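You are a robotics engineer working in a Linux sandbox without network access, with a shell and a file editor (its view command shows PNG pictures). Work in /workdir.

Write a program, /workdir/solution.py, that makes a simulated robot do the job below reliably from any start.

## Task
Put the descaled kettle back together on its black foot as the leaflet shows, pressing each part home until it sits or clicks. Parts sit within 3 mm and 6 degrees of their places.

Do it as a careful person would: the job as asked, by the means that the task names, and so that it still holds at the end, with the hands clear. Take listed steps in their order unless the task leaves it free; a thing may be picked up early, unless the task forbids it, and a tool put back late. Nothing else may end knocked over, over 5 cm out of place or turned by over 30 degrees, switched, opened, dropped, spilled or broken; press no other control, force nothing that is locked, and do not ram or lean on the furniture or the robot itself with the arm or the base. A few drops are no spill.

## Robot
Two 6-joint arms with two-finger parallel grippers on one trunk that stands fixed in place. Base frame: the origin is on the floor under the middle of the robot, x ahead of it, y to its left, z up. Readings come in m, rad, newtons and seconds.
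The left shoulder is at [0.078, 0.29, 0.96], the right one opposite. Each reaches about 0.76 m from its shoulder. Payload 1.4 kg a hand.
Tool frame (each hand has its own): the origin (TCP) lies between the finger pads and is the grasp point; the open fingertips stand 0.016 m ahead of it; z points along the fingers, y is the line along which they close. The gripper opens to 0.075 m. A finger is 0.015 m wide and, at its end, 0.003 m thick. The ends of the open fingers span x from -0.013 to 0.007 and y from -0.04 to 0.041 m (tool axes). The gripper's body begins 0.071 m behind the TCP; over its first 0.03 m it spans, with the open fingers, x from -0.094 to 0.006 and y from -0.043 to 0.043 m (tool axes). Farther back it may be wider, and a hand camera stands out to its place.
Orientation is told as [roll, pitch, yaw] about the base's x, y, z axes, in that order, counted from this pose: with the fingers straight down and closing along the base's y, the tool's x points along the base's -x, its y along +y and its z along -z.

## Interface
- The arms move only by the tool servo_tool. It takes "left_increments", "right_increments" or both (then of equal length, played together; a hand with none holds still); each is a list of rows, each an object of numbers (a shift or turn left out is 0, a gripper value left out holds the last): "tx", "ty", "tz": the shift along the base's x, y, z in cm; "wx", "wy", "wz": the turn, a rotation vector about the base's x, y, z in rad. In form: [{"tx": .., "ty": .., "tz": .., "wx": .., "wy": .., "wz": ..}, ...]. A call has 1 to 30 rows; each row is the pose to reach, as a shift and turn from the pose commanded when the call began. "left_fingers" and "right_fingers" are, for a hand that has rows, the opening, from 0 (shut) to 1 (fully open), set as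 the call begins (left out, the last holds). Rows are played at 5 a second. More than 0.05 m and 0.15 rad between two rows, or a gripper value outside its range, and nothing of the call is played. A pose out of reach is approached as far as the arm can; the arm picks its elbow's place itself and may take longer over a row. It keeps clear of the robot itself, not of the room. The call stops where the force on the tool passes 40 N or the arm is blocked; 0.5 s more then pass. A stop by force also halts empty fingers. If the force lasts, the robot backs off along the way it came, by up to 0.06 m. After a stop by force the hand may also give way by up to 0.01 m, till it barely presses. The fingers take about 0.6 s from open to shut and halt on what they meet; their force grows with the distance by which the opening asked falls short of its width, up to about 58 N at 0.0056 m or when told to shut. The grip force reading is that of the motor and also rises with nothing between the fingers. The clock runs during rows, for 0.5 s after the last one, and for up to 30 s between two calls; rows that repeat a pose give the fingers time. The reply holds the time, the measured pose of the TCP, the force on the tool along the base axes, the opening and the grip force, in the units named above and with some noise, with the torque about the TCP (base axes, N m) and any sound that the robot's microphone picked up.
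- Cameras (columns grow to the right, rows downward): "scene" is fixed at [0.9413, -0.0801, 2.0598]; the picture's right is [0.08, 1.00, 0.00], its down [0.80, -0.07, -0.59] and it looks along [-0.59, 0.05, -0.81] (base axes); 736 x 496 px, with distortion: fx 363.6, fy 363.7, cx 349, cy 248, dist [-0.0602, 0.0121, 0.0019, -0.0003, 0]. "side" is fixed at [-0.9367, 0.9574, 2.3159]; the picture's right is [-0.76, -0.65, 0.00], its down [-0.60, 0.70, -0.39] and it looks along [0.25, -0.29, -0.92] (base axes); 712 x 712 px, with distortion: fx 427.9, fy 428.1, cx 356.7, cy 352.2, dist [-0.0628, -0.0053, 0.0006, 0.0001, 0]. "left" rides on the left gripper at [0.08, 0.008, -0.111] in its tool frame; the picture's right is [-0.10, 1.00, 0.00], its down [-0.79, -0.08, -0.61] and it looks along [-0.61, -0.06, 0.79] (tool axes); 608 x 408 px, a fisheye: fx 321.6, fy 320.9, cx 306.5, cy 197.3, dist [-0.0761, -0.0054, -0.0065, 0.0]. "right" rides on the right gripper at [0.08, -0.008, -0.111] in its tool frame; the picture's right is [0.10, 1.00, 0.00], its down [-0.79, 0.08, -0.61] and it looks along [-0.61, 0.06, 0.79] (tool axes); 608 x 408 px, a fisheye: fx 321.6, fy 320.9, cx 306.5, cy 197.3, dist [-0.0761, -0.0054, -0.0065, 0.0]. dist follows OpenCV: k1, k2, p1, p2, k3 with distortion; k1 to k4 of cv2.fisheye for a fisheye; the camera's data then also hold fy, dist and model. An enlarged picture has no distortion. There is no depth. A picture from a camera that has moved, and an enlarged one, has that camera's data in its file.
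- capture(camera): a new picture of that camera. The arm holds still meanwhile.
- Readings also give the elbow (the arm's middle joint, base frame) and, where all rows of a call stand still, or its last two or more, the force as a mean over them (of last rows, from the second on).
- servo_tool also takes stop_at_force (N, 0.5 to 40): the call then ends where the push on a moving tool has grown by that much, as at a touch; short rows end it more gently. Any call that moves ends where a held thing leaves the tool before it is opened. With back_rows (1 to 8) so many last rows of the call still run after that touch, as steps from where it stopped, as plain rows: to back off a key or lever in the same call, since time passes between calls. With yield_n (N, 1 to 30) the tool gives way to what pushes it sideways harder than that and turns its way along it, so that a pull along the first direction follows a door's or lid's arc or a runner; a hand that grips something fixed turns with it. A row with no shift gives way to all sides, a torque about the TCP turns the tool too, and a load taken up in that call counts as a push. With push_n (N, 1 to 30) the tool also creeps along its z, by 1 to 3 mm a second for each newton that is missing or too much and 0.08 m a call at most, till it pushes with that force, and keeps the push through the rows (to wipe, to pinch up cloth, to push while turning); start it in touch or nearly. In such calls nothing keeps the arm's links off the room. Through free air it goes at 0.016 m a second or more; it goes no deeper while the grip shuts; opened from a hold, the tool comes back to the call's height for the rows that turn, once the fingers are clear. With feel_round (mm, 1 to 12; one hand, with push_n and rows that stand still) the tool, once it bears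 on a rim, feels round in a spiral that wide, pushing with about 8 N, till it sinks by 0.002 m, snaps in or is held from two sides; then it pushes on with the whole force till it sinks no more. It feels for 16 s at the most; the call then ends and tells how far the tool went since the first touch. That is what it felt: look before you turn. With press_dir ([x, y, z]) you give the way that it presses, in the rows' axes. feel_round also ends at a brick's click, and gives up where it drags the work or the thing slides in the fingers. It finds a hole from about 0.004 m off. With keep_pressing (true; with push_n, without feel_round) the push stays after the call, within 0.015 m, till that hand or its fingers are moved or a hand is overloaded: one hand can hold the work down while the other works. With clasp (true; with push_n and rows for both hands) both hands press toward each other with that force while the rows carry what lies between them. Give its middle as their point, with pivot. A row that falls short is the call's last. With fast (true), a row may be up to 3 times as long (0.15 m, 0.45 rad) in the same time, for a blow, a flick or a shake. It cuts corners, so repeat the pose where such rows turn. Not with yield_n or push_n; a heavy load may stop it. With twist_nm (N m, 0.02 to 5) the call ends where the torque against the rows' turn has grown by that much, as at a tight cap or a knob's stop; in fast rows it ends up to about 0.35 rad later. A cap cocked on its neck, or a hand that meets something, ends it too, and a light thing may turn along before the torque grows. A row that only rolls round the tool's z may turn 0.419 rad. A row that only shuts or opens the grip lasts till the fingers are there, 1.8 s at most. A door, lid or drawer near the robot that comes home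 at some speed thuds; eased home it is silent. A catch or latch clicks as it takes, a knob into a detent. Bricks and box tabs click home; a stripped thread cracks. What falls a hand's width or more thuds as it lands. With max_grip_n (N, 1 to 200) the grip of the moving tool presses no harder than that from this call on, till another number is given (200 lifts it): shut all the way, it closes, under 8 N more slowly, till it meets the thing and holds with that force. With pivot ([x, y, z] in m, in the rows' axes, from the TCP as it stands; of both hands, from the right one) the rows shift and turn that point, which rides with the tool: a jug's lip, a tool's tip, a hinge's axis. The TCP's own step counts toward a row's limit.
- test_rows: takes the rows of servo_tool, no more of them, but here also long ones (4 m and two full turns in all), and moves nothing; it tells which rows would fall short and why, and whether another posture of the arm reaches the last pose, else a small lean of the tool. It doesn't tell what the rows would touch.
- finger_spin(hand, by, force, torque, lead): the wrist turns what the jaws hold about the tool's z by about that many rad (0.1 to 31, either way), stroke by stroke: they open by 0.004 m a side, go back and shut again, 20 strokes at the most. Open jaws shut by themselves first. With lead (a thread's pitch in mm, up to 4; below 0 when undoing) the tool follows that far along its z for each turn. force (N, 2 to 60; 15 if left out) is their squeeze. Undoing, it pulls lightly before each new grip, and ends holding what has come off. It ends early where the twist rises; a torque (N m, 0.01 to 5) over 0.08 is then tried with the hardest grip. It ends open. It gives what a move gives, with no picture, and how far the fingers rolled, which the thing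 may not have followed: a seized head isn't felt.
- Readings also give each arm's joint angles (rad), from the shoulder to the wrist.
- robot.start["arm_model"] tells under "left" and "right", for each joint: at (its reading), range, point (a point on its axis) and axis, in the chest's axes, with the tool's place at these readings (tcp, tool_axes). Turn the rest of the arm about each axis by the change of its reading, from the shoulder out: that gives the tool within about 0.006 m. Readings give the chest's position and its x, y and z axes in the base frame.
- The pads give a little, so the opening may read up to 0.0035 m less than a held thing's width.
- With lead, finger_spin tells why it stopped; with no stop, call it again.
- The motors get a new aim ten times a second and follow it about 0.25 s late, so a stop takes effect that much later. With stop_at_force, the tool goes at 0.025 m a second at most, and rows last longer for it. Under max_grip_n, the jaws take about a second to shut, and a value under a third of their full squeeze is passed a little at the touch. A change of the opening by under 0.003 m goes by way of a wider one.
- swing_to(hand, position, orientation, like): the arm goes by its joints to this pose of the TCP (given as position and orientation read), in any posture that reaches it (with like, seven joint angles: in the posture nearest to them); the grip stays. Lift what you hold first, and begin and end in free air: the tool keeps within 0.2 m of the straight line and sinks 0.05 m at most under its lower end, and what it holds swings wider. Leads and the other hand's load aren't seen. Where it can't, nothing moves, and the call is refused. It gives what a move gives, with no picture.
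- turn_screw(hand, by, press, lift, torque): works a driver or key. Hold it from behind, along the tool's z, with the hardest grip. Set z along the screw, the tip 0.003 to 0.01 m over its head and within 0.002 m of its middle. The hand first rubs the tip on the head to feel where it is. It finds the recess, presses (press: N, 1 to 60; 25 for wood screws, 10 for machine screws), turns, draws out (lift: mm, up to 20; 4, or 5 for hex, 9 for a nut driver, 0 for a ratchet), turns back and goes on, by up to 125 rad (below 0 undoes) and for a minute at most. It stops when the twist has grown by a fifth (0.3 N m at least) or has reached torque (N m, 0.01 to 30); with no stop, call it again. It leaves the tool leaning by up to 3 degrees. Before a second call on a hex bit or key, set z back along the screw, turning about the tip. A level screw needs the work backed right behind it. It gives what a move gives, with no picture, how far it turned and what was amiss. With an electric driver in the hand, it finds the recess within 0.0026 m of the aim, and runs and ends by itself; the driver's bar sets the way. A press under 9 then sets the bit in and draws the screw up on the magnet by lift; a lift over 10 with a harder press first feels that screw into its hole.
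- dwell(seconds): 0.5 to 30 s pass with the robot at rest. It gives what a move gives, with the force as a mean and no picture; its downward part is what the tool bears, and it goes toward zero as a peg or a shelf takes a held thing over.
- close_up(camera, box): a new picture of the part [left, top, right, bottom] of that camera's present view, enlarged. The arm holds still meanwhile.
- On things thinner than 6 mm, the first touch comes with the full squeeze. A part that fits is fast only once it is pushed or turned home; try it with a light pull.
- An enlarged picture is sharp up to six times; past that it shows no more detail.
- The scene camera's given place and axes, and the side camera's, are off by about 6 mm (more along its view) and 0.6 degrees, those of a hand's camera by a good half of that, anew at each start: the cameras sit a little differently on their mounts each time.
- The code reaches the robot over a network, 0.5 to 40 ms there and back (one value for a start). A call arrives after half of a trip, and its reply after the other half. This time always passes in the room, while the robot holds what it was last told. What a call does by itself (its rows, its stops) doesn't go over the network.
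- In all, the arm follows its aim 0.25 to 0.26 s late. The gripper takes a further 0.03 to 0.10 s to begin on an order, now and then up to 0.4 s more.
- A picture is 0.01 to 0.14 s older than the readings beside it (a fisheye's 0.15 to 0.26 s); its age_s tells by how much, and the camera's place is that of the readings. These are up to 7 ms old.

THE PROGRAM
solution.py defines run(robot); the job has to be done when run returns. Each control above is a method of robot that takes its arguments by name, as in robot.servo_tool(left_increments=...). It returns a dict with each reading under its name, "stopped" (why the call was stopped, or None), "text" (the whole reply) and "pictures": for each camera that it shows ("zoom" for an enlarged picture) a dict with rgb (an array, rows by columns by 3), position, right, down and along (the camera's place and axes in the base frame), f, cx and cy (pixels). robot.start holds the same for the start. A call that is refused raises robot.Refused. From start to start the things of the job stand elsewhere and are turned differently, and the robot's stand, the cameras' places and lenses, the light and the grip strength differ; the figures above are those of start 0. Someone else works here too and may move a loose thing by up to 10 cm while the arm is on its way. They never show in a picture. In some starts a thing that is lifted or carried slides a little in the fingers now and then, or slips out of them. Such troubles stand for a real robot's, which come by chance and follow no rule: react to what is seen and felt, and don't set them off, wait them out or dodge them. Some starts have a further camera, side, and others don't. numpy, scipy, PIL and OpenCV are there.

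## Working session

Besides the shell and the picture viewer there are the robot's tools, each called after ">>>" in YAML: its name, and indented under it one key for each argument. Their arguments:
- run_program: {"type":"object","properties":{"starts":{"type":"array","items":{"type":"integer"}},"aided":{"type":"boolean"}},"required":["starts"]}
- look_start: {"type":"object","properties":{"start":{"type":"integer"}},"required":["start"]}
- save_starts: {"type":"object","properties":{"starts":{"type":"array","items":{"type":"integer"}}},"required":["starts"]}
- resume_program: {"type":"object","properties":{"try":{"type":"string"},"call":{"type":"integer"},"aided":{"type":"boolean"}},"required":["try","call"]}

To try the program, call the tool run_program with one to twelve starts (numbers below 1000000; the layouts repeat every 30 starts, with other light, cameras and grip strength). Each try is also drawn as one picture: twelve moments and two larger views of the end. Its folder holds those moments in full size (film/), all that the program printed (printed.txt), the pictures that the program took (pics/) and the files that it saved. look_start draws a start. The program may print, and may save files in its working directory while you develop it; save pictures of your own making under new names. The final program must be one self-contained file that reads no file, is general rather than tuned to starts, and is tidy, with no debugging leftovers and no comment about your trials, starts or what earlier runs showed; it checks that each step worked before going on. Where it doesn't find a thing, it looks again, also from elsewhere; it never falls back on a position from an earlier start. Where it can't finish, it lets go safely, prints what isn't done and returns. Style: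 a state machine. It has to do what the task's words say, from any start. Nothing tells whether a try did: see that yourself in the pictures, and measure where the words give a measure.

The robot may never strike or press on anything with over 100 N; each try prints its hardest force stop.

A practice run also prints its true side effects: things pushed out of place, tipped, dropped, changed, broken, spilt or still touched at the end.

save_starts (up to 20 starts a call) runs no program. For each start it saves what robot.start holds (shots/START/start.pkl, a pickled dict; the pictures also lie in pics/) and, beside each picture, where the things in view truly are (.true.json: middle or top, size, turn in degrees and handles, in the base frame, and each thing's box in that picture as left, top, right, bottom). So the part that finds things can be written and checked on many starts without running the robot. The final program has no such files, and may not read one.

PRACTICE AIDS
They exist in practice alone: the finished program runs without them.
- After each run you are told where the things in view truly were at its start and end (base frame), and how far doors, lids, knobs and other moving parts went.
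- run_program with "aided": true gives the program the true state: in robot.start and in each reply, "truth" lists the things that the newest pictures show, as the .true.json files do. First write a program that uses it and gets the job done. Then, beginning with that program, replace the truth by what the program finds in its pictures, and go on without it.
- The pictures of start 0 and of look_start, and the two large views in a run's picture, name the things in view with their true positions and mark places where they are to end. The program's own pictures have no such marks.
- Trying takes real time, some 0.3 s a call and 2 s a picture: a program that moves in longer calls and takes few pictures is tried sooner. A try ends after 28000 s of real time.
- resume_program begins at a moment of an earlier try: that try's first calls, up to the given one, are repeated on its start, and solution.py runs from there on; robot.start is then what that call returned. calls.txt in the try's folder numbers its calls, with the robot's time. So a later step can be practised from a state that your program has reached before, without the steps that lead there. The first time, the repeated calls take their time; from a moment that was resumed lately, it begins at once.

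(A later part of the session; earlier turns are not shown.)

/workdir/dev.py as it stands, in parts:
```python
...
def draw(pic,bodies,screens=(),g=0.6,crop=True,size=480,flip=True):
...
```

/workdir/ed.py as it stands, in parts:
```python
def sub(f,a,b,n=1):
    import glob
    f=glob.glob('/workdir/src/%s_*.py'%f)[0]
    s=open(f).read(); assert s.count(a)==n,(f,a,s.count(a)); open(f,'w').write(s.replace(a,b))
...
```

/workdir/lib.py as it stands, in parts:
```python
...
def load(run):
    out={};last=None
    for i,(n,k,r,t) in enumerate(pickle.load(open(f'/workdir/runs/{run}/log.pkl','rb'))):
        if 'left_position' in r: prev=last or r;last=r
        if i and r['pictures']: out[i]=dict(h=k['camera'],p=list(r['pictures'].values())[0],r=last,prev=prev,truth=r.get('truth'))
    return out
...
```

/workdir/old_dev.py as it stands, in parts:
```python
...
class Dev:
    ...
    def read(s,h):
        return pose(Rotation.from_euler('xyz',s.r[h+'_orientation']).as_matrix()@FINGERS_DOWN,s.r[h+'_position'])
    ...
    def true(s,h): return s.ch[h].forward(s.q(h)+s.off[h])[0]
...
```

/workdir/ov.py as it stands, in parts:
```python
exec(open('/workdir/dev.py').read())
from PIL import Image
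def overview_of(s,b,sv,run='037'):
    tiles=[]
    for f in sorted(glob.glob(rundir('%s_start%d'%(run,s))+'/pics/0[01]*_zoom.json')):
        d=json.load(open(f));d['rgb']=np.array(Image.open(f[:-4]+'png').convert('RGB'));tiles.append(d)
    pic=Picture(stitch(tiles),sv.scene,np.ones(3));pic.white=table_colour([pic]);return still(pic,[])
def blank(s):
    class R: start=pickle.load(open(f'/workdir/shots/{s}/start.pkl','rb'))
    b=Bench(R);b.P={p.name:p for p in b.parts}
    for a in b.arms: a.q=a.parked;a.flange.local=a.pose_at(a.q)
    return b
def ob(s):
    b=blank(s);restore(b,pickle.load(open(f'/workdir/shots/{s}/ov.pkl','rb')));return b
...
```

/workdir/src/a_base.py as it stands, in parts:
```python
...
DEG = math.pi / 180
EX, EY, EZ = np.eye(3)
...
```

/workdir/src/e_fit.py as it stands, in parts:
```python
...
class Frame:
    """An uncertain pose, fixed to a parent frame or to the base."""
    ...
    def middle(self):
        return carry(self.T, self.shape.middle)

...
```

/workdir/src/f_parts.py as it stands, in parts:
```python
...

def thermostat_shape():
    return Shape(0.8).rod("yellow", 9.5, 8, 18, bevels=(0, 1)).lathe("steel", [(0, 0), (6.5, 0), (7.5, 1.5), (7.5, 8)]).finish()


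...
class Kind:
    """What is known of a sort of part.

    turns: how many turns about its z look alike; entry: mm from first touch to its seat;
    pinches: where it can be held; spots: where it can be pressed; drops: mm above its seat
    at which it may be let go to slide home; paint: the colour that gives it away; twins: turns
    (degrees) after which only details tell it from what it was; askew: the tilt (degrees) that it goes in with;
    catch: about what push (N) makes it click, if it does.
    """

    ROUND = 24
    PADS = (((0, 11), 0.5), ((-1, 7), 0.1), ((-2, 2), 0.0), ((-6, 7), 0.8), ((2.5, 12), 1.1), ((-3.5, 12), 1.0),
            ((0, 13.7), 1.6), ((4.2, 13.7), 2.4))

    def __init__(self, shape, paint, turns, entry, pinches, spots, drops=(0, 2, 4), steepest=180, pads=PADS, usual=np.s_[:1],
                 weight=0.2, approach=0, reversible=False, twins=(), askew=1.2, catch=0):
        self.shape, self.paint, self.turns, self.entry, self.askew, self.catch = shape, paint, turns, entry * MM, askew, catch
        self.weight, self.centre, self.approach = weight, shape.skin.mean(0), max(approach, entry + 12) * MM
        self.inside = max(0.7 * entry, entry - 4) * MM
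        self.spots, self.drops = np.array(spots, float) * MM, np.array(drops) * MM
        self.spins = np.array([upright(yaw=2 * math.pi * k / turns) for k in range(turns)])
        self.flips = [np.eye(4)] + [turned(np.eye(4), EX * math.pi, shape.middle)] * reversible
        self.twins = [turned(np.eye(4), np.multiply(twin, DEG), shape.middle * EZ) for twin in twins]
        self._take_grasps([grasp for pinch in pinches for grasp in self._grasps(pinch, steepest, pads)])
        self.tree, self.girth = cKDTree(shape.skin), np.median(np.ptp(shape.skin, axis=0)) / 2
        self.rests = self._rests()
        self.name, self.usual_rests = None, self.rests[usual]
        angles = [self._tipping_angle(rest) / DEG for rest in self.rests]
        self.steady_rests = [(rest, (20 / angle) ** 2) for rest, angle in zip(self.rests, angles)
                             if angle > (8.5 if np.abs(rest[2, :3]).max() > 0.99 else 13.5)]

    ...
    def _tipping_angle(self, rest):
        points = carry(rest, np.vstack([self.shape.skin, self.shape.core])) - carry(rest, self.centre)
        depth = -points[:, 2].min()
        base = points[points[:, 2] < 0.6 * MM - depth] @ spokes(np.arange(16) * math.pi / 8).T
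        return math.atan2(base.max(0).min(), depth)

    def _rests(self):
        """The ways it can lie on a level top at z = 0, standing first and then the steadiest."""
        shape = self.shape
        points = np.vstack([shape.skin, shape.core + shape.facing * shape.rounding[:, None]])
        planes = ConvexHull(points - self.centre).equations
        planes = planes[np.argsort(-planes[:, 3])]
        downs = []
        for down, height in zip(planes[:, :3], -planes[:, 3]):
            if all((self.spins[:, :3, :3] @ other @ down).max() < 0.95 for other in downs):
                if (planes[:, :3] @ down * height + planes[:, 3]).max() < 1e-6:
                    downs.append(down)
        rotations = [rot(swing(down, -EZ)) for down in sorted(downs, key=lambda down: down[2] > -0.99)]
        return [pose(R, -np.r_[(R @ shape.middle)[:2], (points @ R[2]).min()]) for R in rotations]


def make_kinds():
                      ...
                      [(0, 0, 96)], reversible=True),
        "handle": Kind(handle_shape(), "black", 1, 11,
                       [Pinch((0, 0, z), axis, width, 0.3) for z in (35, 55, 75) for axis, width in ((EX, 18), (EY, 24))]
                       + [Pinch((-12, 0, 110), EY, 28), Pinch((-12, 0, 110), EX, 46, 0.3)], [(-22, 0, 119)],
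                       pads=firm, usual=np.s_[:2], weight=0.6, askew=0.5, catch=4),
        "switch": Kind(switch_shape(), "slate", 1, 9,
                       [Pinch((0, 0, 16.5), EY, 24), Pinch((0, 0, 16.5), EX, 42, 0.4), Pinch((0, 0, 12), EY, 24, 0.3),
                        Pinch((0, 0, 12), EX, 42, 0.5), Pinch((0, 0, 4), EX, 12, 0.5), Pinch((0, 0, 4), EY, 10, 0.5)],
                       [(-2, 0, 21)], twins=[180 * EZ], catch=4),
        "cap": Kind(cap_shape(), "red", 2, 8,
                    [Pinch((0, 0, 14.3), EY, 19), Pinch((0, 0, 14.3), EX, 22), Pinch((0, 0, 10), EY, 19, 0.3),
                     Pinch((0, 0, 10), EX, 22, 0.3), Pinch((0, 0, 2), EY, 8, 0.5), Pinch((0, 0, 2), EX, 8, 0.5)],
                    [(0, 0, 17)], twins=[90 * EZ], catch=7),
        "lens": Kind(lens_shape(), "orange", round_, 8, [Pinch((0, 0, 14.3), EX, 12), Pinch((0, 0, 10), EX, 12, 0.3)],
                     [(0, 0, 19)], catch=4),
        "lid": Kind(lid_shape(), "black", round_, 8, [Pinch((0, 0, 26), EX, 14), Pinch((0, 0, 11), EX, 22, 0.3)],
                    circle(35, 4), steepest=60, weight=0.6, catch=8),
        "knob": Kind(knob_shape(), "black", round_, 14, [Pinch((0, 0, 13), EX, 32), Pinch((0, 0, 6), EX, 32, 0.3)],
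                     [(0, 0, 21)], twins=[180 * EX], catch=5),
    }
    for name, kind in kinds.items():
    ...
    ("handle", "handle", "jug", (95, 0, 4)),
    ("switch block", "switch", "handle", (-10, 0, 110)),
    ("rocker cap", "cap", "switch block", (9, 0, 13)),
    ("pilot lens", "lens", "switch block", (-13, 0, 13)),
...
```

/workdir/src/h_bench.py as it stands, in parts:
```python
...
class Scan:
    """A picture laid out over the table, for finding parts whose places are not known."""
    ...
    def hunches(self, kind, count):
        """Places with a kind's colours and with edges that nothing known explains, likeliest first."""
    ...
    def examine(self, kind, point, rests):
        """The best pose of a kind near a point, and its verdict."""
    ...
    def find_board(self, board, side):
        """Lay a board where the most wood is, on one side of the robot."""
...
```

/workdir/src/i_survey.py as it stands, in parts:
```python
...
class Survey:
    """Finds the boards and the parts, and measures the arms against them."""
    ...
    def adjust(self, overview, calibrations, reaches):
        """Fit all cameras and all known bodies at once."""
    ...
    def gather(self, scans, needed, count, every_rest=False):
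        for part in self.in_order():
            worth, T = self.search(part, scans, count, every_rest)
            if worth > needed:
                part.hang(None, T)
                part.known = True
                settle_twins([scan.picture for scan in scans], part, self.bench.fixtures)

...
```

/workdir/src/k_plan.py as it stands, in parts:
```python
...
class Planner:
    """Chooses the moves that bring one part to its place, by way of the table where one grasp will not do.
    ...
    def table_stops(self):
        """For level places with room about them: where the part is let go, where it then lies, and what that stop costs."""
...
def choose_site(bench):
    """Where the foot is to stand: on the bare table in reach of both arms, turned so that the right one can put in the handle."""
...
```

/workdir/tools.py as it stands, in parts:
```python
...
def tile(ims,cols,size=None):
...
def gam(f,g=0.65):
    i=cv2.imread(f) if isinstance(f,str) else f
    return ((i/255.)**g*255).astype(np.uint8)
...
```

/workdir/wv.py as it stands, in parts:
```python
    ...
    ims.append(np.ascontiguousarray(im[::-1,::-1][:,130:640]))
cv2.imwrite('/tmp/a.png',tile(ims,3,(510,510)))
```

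```bash
cd /workdir && sed -n '26,40p;75,108p' src/f_parts.py; python3 - <<'E'
import json,glob
for s in range(30):
    o={}
    for f in glob.glob(f'/workdir/shots/{s}/pics/*.true.json'):
        for t in json.load(open(f))['things']:
            c=t['centre'];d=min(((c[0]-.06)**2+(abs(c[1])-.3)**2)**.5,9)
            if (t.get('tilt',0)>25 and t['name'] not in('kettle handle','limescale filter')) or d>.56 or c[0]<.25: o[(t['name'],tuple(c))]='%s %s t%s d%.2f'%(t['name'].split()[-1] if 'switch' not in t['name'] else 'switch',c[:2],t.get('tilt'),d)
    print(s,'; '.join(o.values()))
E
cat > /tmp/d.py <<'E'
exec(open('/workdir/ov.py').read())
ims=[]
for s,name,c in ((20,'switch block',(.242,-.368,.752)),(27,'rocker cap',(.236,-.194,.751)),(26,'thermostat',(.217,-.287,.749))):
    b=blank(s);sv=Survey(b);ov=overview_of(s,b,sv);scan=Scan(b,ov)
    for board,side in zip(b.boards,(-1,1)): scan.find_board(board,side)
    sv.adjust(ov,[],(5,3,2));sv.gather([Scan(b,ov)],sv.SURE,6);print(s,[p.name for p in b.parts if not p.known])
    p=b.P[name] if name!='thermostat' else min([q for q in b.parts if q.kind.name==name],key=lambda q:q.middle[0]);p.known=False
    sc=Scan(b,ov);print(' hunches',sc.hunches(p.kind,6)[:,:2].tolist());print(' rests',[r[2,:3] for r in p.kind.rests],len(p.kind.steady_rests))
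    for r in p.kind.rests:
        w,T=sc.examine(p.kind,np.array(c)-({20:[-.0015,-.0037,0],27:[-.0014,-.002,0],26:[-.005,.016,0]}[s]),[r])
        if T is not None:
            print('  ',r[2,:3],'%.2f'%w,T[2,:3]);im=draw(ov,[Frame(T,shape=p.shape)],size=220,flip=False);cv2.putText(im,'%d %.2f'%(s,w),(4,16),0,.5,(0,0,255),2);ims.append(im)
cv2.imwrite('/tmp/a.png',tile(ims,7,(220,220)))
E
python3 /tmp/d.py
```

```text
def thermostat_shape():
    return Shape(0.8).rod("yellow", 9.5, 8, 18, bevels=(0, 1)).lathe("steel", [(0, 0), (6.5, 0), (7.5, 1.5), (7.5, 8)]).finish()


def plate_shape():
    coil = spokes(np.arange(13) * math.pi / 6)[:, :2] * 3.5 + (29, 5.8)
    shape = Shape(2).rod("steel", 51.5, 0, 2.4).lathe("copper", coil, smooth=True)
    shape.step = 1.2
    return shape.lathe("steel", [(9, 2.4), (9, 25), (8, 26), (0, 26)]).finish()


def seal_shape():
    return Shape(1.6).lathe("red", [(46.5, 0), (51.5, 0), (51.5, 16.7), (50.7, 18), (46.5, 18), (46.5, 0)]).finish()


def handle_shape():
    shape = Shape(1.4).box("black", (-9, 9), (-12, 12), (11.4, 101), 6).box("black", (-35, 11), (-14, 14), (99, 119), 5.3)
    for x, z in ((0, 0), (-24, 88)):
        shape.lathe("black", [(0, z), (3.1, z), (3.9, z + 1), (3.9, z + 11.4)], (x, 0))
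    return shape.patch("hole", (-16.5, -3.5), (-5.5, 5.5), 119).finish()


def peg_corners(x, y, height):
    return [(a * (x - bevel), b * (y - bevel), z) for a in (-1, 1) for b in (-1, 1) for z, bevel in ((0, 1), (1, 0), (height, 0))]


def switch_shape():
    shape = Shape(0.9).box("slate", (-21, 21), (-12, 12), (9, 21), 3.1).hull("slate", peg_corners(6, 5, 9))
    return shape.bore(3.4, (-13, 0, 21)).patch("hole", (4.5, 13.5), (-4.5, 4.5), 21).finish()


def cap_shape():
    return Shape(0.7).box("red", (-11, 11), (-9.5, 9.5), (8, 17), 2.5).hull("red", peg_corners(4, 4, 8)).finish()


def lens_shape():
    return Shape(0.6).lathe("orange", [(0, 0), (1.6, 0), (3, 1), (3, 8), (6, 8), (6, 16.2), (4, 18.65), (0, 18.65)]).finish()


def lid_shape():
    shape = Shape(2).lathe("black", [(0, 0), (53.1, 0), (54.7, 8), (59.5, 8), (59.5, 12), (49, 12), (49, 4), (11, 4)])
    shape.step = 1.2
    return shape.lathe("black", [(11, 4), (11, 16), (7, 16), (7, 28.8), (5.8, 30), (0, 30)]).finish()


def knob_shape():
    return Shape(1).rod("black", 15.7, 0, 21, bevels=(0, 1.5)).bore(7.5, (0, 0, 0), -EZ).finish()


0 foot [0.555, -0.026] t0 d0.57
1 foot [0.625, -0.005] t0 d0.64; handle [0.623, -0.296] t89 d0.56
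2 thermostat [0.236, -0.212] t0 d0.20; lens [0.22, -0.311] t0 d0.16
3 filter [0.644, -0.081] t67 d0.62; jug [0.628, 0.33] t0 d0.57; lens [0.631, -0.268] t0 d0.57
4 cap [0.622, -0.331] t0 d0.56
5 filter [0.611, -0.15] t67 d0.57; thermostat [0.67, -0.295] t0 d0.61; handle [0.583, 0.028] t94 d0.59; switch [0.528, -0.259] t48 d0.47; lid [0.609, -0.517] t0 d0.59
6 foot [0.598, -0.028] t0 d0.60; thermostat [0.331, -0.211] t90 d0.29; jug [0.632, 0.277] t0 d0.57
7 foot [0.55, -0.022] t0 d0.56; thermostat [0.663, -0.378] t0 d0.61; jug [0.687, 0.165] t0 d0.64; lid [0.614, -0.52] t6 d0.60
8 jug [0.607, 0.119] t0 d0.58; lid [0.616, -0.536] t0 d0.60
9 jug [0.618, 0.366] t6 d0.56; knob [0.623, -0.227] t0 d0.57
10 filter [0.234, 0.028] t67 d0.32; thermostat [0.245, -0.041] t0 d0.32; thermostat [0.226, -0.332] t0 d0.17; knob [0.245, -0.254] t23 d0.19
11 foot [0.589, -0.063] t0 d0.58
12 foot [0.586, 0.022] t0 d0.59; plate [0.636, 0.182] t0 d0.59; thermostat [0.341, -0.464] t90 d0.33; jug [0.661, 0.435] t7 d0.62; lid [0.622, -0.419] t0 d0.57
13 
14 plate [0.591, 0.017] t0 d0.60
15 thermostat [0.641, -0.265] t0 d0.58
16 jug [0.632, 0.295] t0 d0.57; knob [0.595, -0.031] t0 d0.60
17 jug [0.668, 0.177] t5 d0.62; lens [0.629, -0.312] t0 d0.57
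18 block [0.249, -0.428] t13 d0.23
19 thermostat [0.642, -0.196] t0 d0.59; jug [0.619, 0.141] t0 d0.58; lid [0.631, -0.461] t0 d0.59; knob [0.616, -0.102] t0 d0.59
20 switch [0.242, -0.368] t90 d0.19
21 handle [0.663, -0.086] t89 d0.64
22 cap [0.263, -0.077] t180 d0.30
23 foot [0.614, 0.003] t0 d0.63; plate [0.772, 0.145] t0 d0.73; filter [0.641, -0.495] t67 d0.61
24 jug [0.688, 0.443] t6 d0.64; handle [0.706, 0.093] t89 d0.68; switch [0.608, 0.157] t0 d0.57; knob [0.346, -0.217] t26 d0.30
25 
26 filter [0.232, -0.452] t67 d0.23; thermostat [0.217, -0.287] t180 d0.16; handle [0.625, -0.217] t91 d0.57
27 filter [0.242, 0.126] t67 d0.25; cap [0.236, -0.194] t90 d0.21
28 handle [0.593, -0.019] t89 d0.60
29 thermostat [0.232, 0.064] t0 d0.29; handle [0.582, 0.005] t89 d0.60; cap [0.246, -0.166] t45 d0.23
20 ['second thermostat', 'switch block']
 hunches [[0.23999999463558197, -0.3619999885559082], [0.3700000047683716, -0.5979999899864197], [0.20000000298023224, 0.47999998927116394], [0.3059999942779541, 0.45399999618530273], [0.2680000066757202, 0.3720000088214874], [0.3440000116825104, 0.14800000190734863]]
 rests [array([0., 0., 1.]), array([-0.,  0., -1.]), array([ 0.  , -0.83,  0.56]), array([0.  , 0.83, 0.56]), array([0.55, 0.  , 0.84]), array([-0.55,  0.  ,  0.84]), array([ 0.95,  0.  , -0.3 ]), array([-0.95,  0.  , -0.3 ])] 4
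   [0. 0. 1.] 0.34 [-0.01  0.09  1.  ]
   [-0.  0. -1.] 0.41 [ 0.01  0.11 -0.99]
   [ 0.   -0.83  0.56] 0.42 [ 0.04 -0.85  0.53]
   [0.   0.83 0.56] 0.42 [-0.16  0.88  0.44]
   [0.55 0.   0.84] 0.33 [0.55 0.01 0.83]
   [-0.55  0.    0.84] 0.36 [-0.73  0.09  0.68]
   [ 0.95  0.   -0.3 ] 0.45 [ 0.96 -0.   -0.27]
   [-0.95  0.   -0.3 ] 0.49 [-0.97  0.01 -0.26]
27 ['second thermostat', 'rocker cap', 'knob']
 hunches [[0.23399999737739563, -0.1940000057220459], [0.3580000102519989, 0.41999998688697815], [0.31200000643730164, 0.4440000057220459], [0.3319999873638153, 0.4259999990463257]]
 rests [array([0., 0., 1.]), array([ 0.  , -0.85,  0.52]), array([-0.,  0., -1.]), array([-0.78,  0.  ,  0.63]), array([-0.54, -0.54,  0.64]), array([ 0.54, -0.54,  0.64])] 4
   [0. 0. 1.] 0.29 [-0.   -0.01  1.  ]
   [ 0.   -0.85  0.52] 0.33 [ 0.   -0.84  0.54]
   [-0.  0. -1.] 0.34 [ 0.31 -0.02 -0.95]
   [-0.78  0.    0.63] 0.41 [-0.77  0.    0.63]
   [-0.54 -0.54  0.64] 0.41 [-0.54 -0.6   0.58]
   [ 0.54 -0.54  0.64] 0.32 [ 0.54 -0.53  0.65]
26 ['second thermostat', 'rocker cap']
 hunches [[0.23000000417232513, -0.2800000011920929], [0.6840000152587891, 0.5139999985694885], [0.6819999814033508, 0.37599998712539673], [0.6819999814033508, 0.46399998664855957], [0.6819999814033508, 0.4359999895095825], [0.6819999814033508, 0.31200000643730164]]
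 rests [array([0., 0., 1.]), array([-0.,  0., -1.]), array([0.19, 0.98, 0.  ]), array([ 0.96, -0.04,  0.29])] 3
   [0. 0. 1.] 0.08 [0.   0.01 1.  ]
   [-0.  0. -1.] 0.72 [-0. -0. -1.]
   [0.19 0.98 0.  ] 0.41 [ 0.19  0.98 -0.01]
   [ 0.96 -0.04  0.29] 0.29 [ 0.95 -0.04  0.29]
```

View /tmp/a.png

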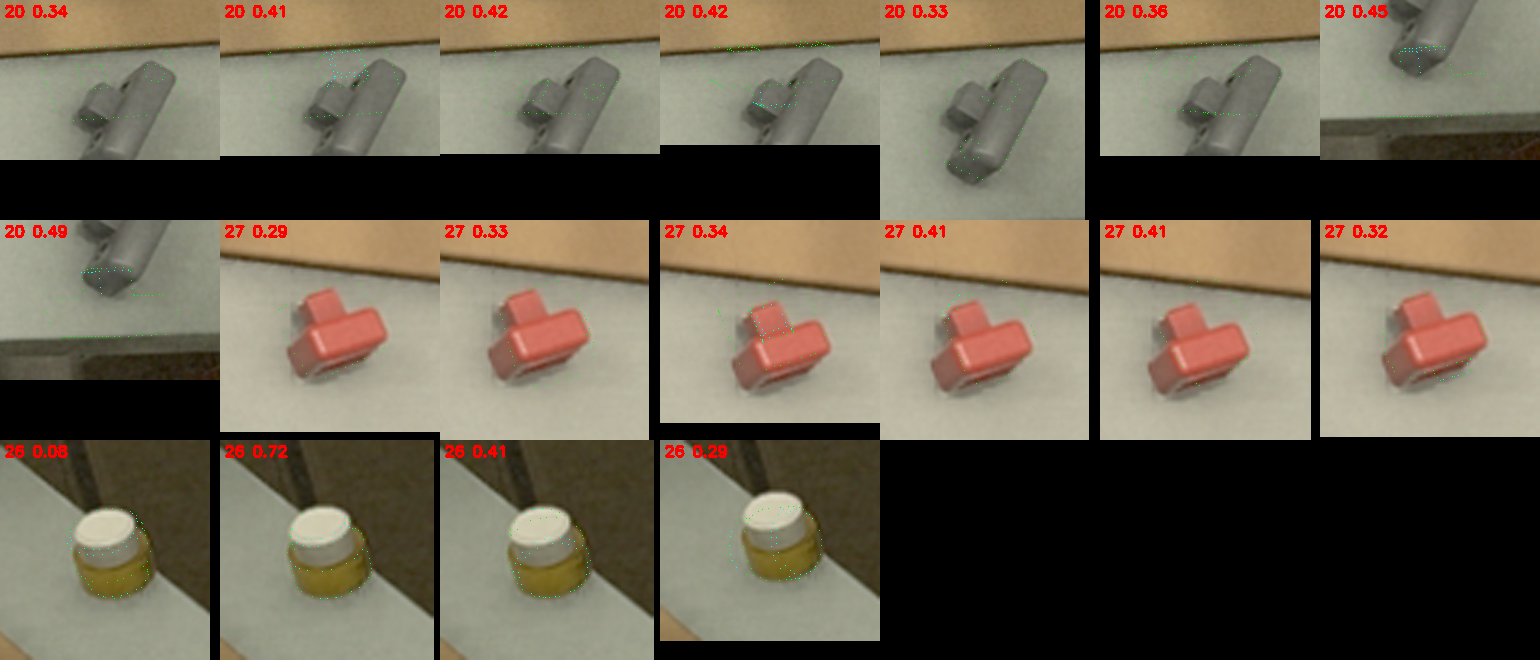

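```bash
cd /workdir && cat ed.py | head -20; PYTHONPATH=. python3 - <<'E'
from ed import *
sub('f','''    catch: about what push (N) makes it click, if it does.
''','''    catch: about what push (N) makes it click, if it does; narrow: narrow sides on which it may also stand.
''')
sub('f','twins=(), askew=1.2, catch=0):','twins=(), askew=1.2, catch=0, narrow=()):')
sub('f','self.rests = self._rests()','self.rests = self._rests(narrow)')
sub('f','def _rests(self):','def _rests(self, narrow):')
sub('f','for down in sorted(downs, key=','for down in sorted([*downs, *narrow], key=')
sub('f','twins=[180 * EZ], catch=4),','twins=[180 * EZ], catch=4, narrow=(EY, -EY, EX, -EX)),')
sub('f','twins=[90 * EZ], catch=7),','twins=[90 * EZ], catch=7, narrow=(EY, EX)),')
E
cat > /tmp/d.py <<'E'
exec(open('/workdir/ov.py').read())
b=ob(26)
for k in b.kinds.values(): print(k.name,' '.join('%s%.0f%s'%(r[2,:3].round(1),k._tipping_angle(r)/DEG,'*'*any(r is x for x,_ in k.steady_rests)) for r in k.rests))
p=min([q for q in b.parts if q.kind.name=='thermostat'],key=lambda q:q.middle[0])
b.site=choose_site(b);t=time.time();P=Planner(b,p);st=P.table_stops();print(len(st),time.time()-t)
up=lambda s:round(s.poses[0][2,2],1)
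U=[s for s,_,c in st if up(s)==-1];S=[s for s,_,c in st if abs(up(s))<.9]
print(len(U),len(S),set(map(up,S)))
pen=np.tile(P.kind.penalties,2)
for u in U[:4]: print(u.poses[0][:2,3],[(z,min((u.least+s.least+pen).min() for s in S if up(s)==z)) for z in set(map(up,S))])
print('side->seat',[(z,min((P.seat.least+s.least+pen).min() for s in S if up(s)==z)) for z in set(map(up,S))])
for s in (U[0],S[0],S[-1]):
    ok=np.min([x.least for x in (U if s in U else S) if up(x)==up(s)],0).reshape(2,-1).min(0)
    print(up(s),sorted(set((round(g.point[2]*1e3),round(math.degrees(math.atan2(g.tool[1,2],-g.tool[2,2])))) for g,c in zip(P.kind.grasps,ok) if c<9)))
E
python3 /tmp/d.py; grep -n "def tumbles" -A22 src/l_eyes.py
```

```text
def sub(f,a,b,n=1):
    import glob
    f=glob.glob('/workdir/src/%s_*.py'%f)[0]
    s=open(f).read(); assert s.count(a)==n,(f,a,s.count(a)); open(f,'w').write(s.replace(a,b))
def between(f,a,z,b):
    import glob
    f=glob.glob('/workdir/src/%s_*.py'%f)[0]
    s=open(f).read(); assert s.count(a)==1,(f,a,s.count(a)); i=s.index(a); j=s.index(z,i+1) if z else len(s); open(f,'w').write(s[:i]+b+s[j:])
foot [0. 0. 1.]66* [ 0.  0. -1.]56* [-0.5  0.9  0. ]19* [-0.5 -0.9  0. ]19* [1.  0.1 0. ]6 [ 1.  -0.  -0.3]5 [-1.  0.  0.]5
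block [0. 0. 1.]65* [-0.  0. -1.]64* [1. 0. 0.]25* [0. 1. 0.]10*
thermostat [0. 0. 1.]35* [-0.  0. -1.]47* [0.2 1.  0. ]13 [ 1.  -0.   0.3]16*
plate [0. 0. 1.]85* [-0.  0. -1.]21* [ 0.2  0.4 -0.9]12
seal [0. 0. 1.]80* [-0.  0. -1.]80* [-1.  -0.2  0. ]9
jug [0. 0. 1.]41* [0.7 0.7 0. ]16* [-0.5 -0.9  0. ]16* [-0.6  0.8 -0.1]30* [ 0.8 -0.6  0. ]16* [ 0.2 -1.   0. ]16* [ 0.6 -0.8  0. ]16* [ 1.  -0.3  0. ]13 [-0.  0. -1.]40* [ 0.   1.  -0.3]5 [-0.4  0.6  0.7]7 [-0.7 -0.2 -0.7]4 [-1.   0.  -0.3]2
pipe [0. 0. 1.]8 [ 0.6 -0.8  0. ]58* [-0.  0. -1.]8
filter [0. 0. 1.]1 [1. 0. 0.]78* [-0.9  0.   0.4]37* [-0.7 -0.7  0. ]25* [-0.7  0.7  0. ]25* [0. 1. 0.]2 [ 0. -1.  0.]2 [-0.  0. -1.]9*
gauge [0. 0. 1.]7 [-0.9 -0.4  0. ]41* [-0.  0. -1.]7
handle [ 0. -1.  0.]39* [0. 1. 0.]39* [-1.  0.  0.]25* [1.  0.  0.3]22* [-0.  0. -1.]9*
switch [0. 0. 1.]20* [-0.  0. -1.]43* [ 0.  -0.8  0.6]23* [0.  0.8 0.6]23* [0.5 0.  0.8]13 [-0.5  0.   0.8]13 [ 1.   0.  -0.3]4 [-1.   0.  -0.3]4 [ 0. -1.  0.]-4 [0. 1. 0.]-4 [-1.  0.  0.]-2 [1. 0. 0.]-2
cap [0. 0. 1.]21* [ 0.  -0.9  0.5]37* [-0.  0. -1.]40* [-0.8  0.   0.6]33* [-0.5 -0.5  0.6]5 [ 0.5 -0.5  0.6]5 [ 0. -1.  0.]-11 [-1.  0.  0.]-9
lens [0. 0. 1.]10* [-1.   0.3  0. ]25* [-0.  0. -1.]28*
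lid [0. 0. 1.]83* [-0.  0. -1.]14* [-0.3  0.  -0.9]8
knob [0. 0. 1.]57* [-0.  0. -1.]52* [-0.4  0.9  0. ]14*
240 1.529792308807373
12 216 {np.float64(0.3)}
[0.28 0.21] [(np.float64(0.3), np.float64(inf))]
[0.52 0.02] [(np.float64(0.3), np.float64(inf))]
[0.37 0.24] [(np.float64(0.3), np.float64(inf))]
[0.26 0.12] [(np.float64(0.3), np.float64(inf))]
side->seat [(np.float64(0.3), np.float64(0.75439453125))]
-1.0 [(4, -170), (4, -160), (4, -153), (4, -147), (4, -142), (4, 128), (4, 135), (4, 142), (4, 147), (4, 153), (4, 160), (4, 170), (4, 180), (12, -170), (12, -160), (12, -153), (12, -147), (12, -142), (12, 170), (12, 180)]
0.3 [(4, -128), (4, -123), (4, -117), (4, -110), (4, -100), (4, -90), (4, -80), (4, -70), (4, -63), (4, -57), (4, -52), (4, -45), (4, -38), (4, -33), (4, -27), (4, -20), (4, -10), (4, 0), (4, 10), (4, 20), (4, 27), (4, 33), (4, 38), (4, 45), (4, 52), (4, 57), (4, 63), (4, 70), (4, 80), (4, 90), (4, 100), (4, 110), (12, -128), (12, -123), (12, -117), (12, -110), (12, -100), (12, -90), (12, -80), (12, -70), (12, -63), (12, -57), (12, -52), (12, -45), (12, -38), (12, -33), (12, -27), (12, -20), (12, -10), (12, 0), (12, 10), (12, 20), (12, 27), (12, 33), (12, 38), (12, 45), (12, 52), (12, 57), (12, 63), (12, 70), (12, 80), (12, 90), (12, 100), (12, 110), (12, 117), (16, -128), (16, -123), (16, -117), (16, -110), (16, -100), (16, -90), (16, -80), (16, -70), (16, -63), (16, -57), (16, -52), (16, -45), (16, -38), (16, -33), (16, -27), (16, -20), (16, -10), (16, 0), (16, 10), (16, 20), (16, 27), (16, 33), (16, 38), (16, 45), (16, 52), (16, 57), (16, 63), (16, 70), (16, 80), (16, 90), (16, 100), (16, 110), (16, 117)]
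0.3 [(4, -128), (4, -123), (4, -117), (4, -110), (4, -100), (4, -90), (4, -80), (4, -70), (4, -63), (4, -57), (4, -52), (4, -45), (4, -38), (4, -33), (4, -27), (4, -20), (4, -10), (4, 0), (4, 10), (4, 20), (4, 27), (4, 33), (4, 38), (4, 45), (4, 52), (4, 57), (4, 63), (4, 70), (4, 80), (4, 90), (4, 100), (4, 110), (12, -128), (12, -123), (12, -117), (12, -110), (12, -100), (12, -90), (12, -80), (12, -70), (12, -63), (12, -57), (12, -52), (12, -45), (12, -38), (12, -33), (12, -27), (12, -20), (12, -10), (12, 0), (12, 10), (12, 20), (12, 27), (12, 33), (12, 38), (12, 45), (12, 52), (12, 57), (12, 63), (12, 70), (12, 80), (12, 90), (12, 100), (12, 110), (12, 117), (16, -128), (16, -123), (16, -117), (16, -110), (16, -100), (16, -90), (16, -80), (16, -70), (16, -63), (16, -57), (16, -52), (16, -45), (16, -38), (16, -33), (16, -27), (16, -20), (16, -10), (16, 0), (16, 10), (16, 20), (16, 27), (16, 33), (16, 38), (16, 45), (16, 52), (16, 57), (16, 63), (16, 70), (16, 80), (16, 90), (16, 100), (16, 110), (16, 117)]
140:    def tumbles(self, part):
141-        """Guesses at how a part on the table may have turned or tipped over where it is."""
142-        place = *part.middle[:2], self.bench.ground(part.middle)
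143-        poses = [upright(*place, yaw) @ rest for rest in part.kind.rests for yaw in part.kind.yaws(rest, 12)]
144-        return [{part: (T, into(T, doubt((4, 4, 1.5), (4, 4, 8))))} for T in self.scout(part, [part], poses, np.array([EX, EY]))]
145-
146-    def slips(self, part):
147-        """Guesses at how a part may have slid in the fingers: along the pads, about the pinch, or along its own rim."""
148-        turns = [turned(part.local, EY * turn * DEG, PINCH) for turn in (0, -7, 7, -15, 15, -24, 24, -35, 35)]
149-        spins = [part.local @ upright(yaw=turn * DEG) for turn in (-5, 5, -10, 10, -16, 16) if part.kind.turns == 1]
150-        for local in self.scout(part, [part], part.parent.T @ np.array(turns + spins), part.parent.T[:3, ::2].T):
151-            yield {part: (local, slide_doubt(part, 3, 6))}
152-
153-
154-def vantages(bench, worker, tools, part, T):
155-    """Postures in which the other hand sees a part at a pose from another side than the working hand, best first.
156-
157-    The working hand will be at the first of some tool poses then, and needs room for the others.
158-    """
159-    helper, there = bench.other(worker), Frame(T, shape=part.shape)
160-    screens = [Frame(tools[0] @ piece.local, shape=piece.shape) for piece in worker.hand] + [there]
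161-    screens += [body for body in bench.lying if body is not part] + [bench.stand]
162-    focus = (there.middle + T[:3, 3]) / 2
```

```bash
cd /workdir && python3 - <<'E'
exec(open('/workdir/dev.py').read())
fs=sorted(glob.glob('runs/037_start22/pics/*.png'),key=lambda f:int(f.split('/')[-1].split('_')[0]))
print(len(fs),fs[-1])
# pictures with much red near the middle, late in the run
sel=[f for f in fs if int(f.split('/')[-1].split('_')[0])>0.66*int(fs[-1].split('/')[-1].split('_')[0])]
print(len(sel))
sel=sel[::max(1,len(sel)//72)][:80]
ims=[]
for f in sel:
    im=gam(cv2.resize(cv2.imread(f),(200,134),interpolation=cv2.INTER_AREA),.7)[::-1,::-1].copy();cv2.putText(im,f.split('/')[-1][:-4],(2,12),0,.4,(255,0,0),1);ims.append(im)
cv2.imwrite('/tmp/a.png',tile(ims,10,(200,134)))
E
```

```text
439 runs/037_start22/pics/1406_zoom.png
130
```

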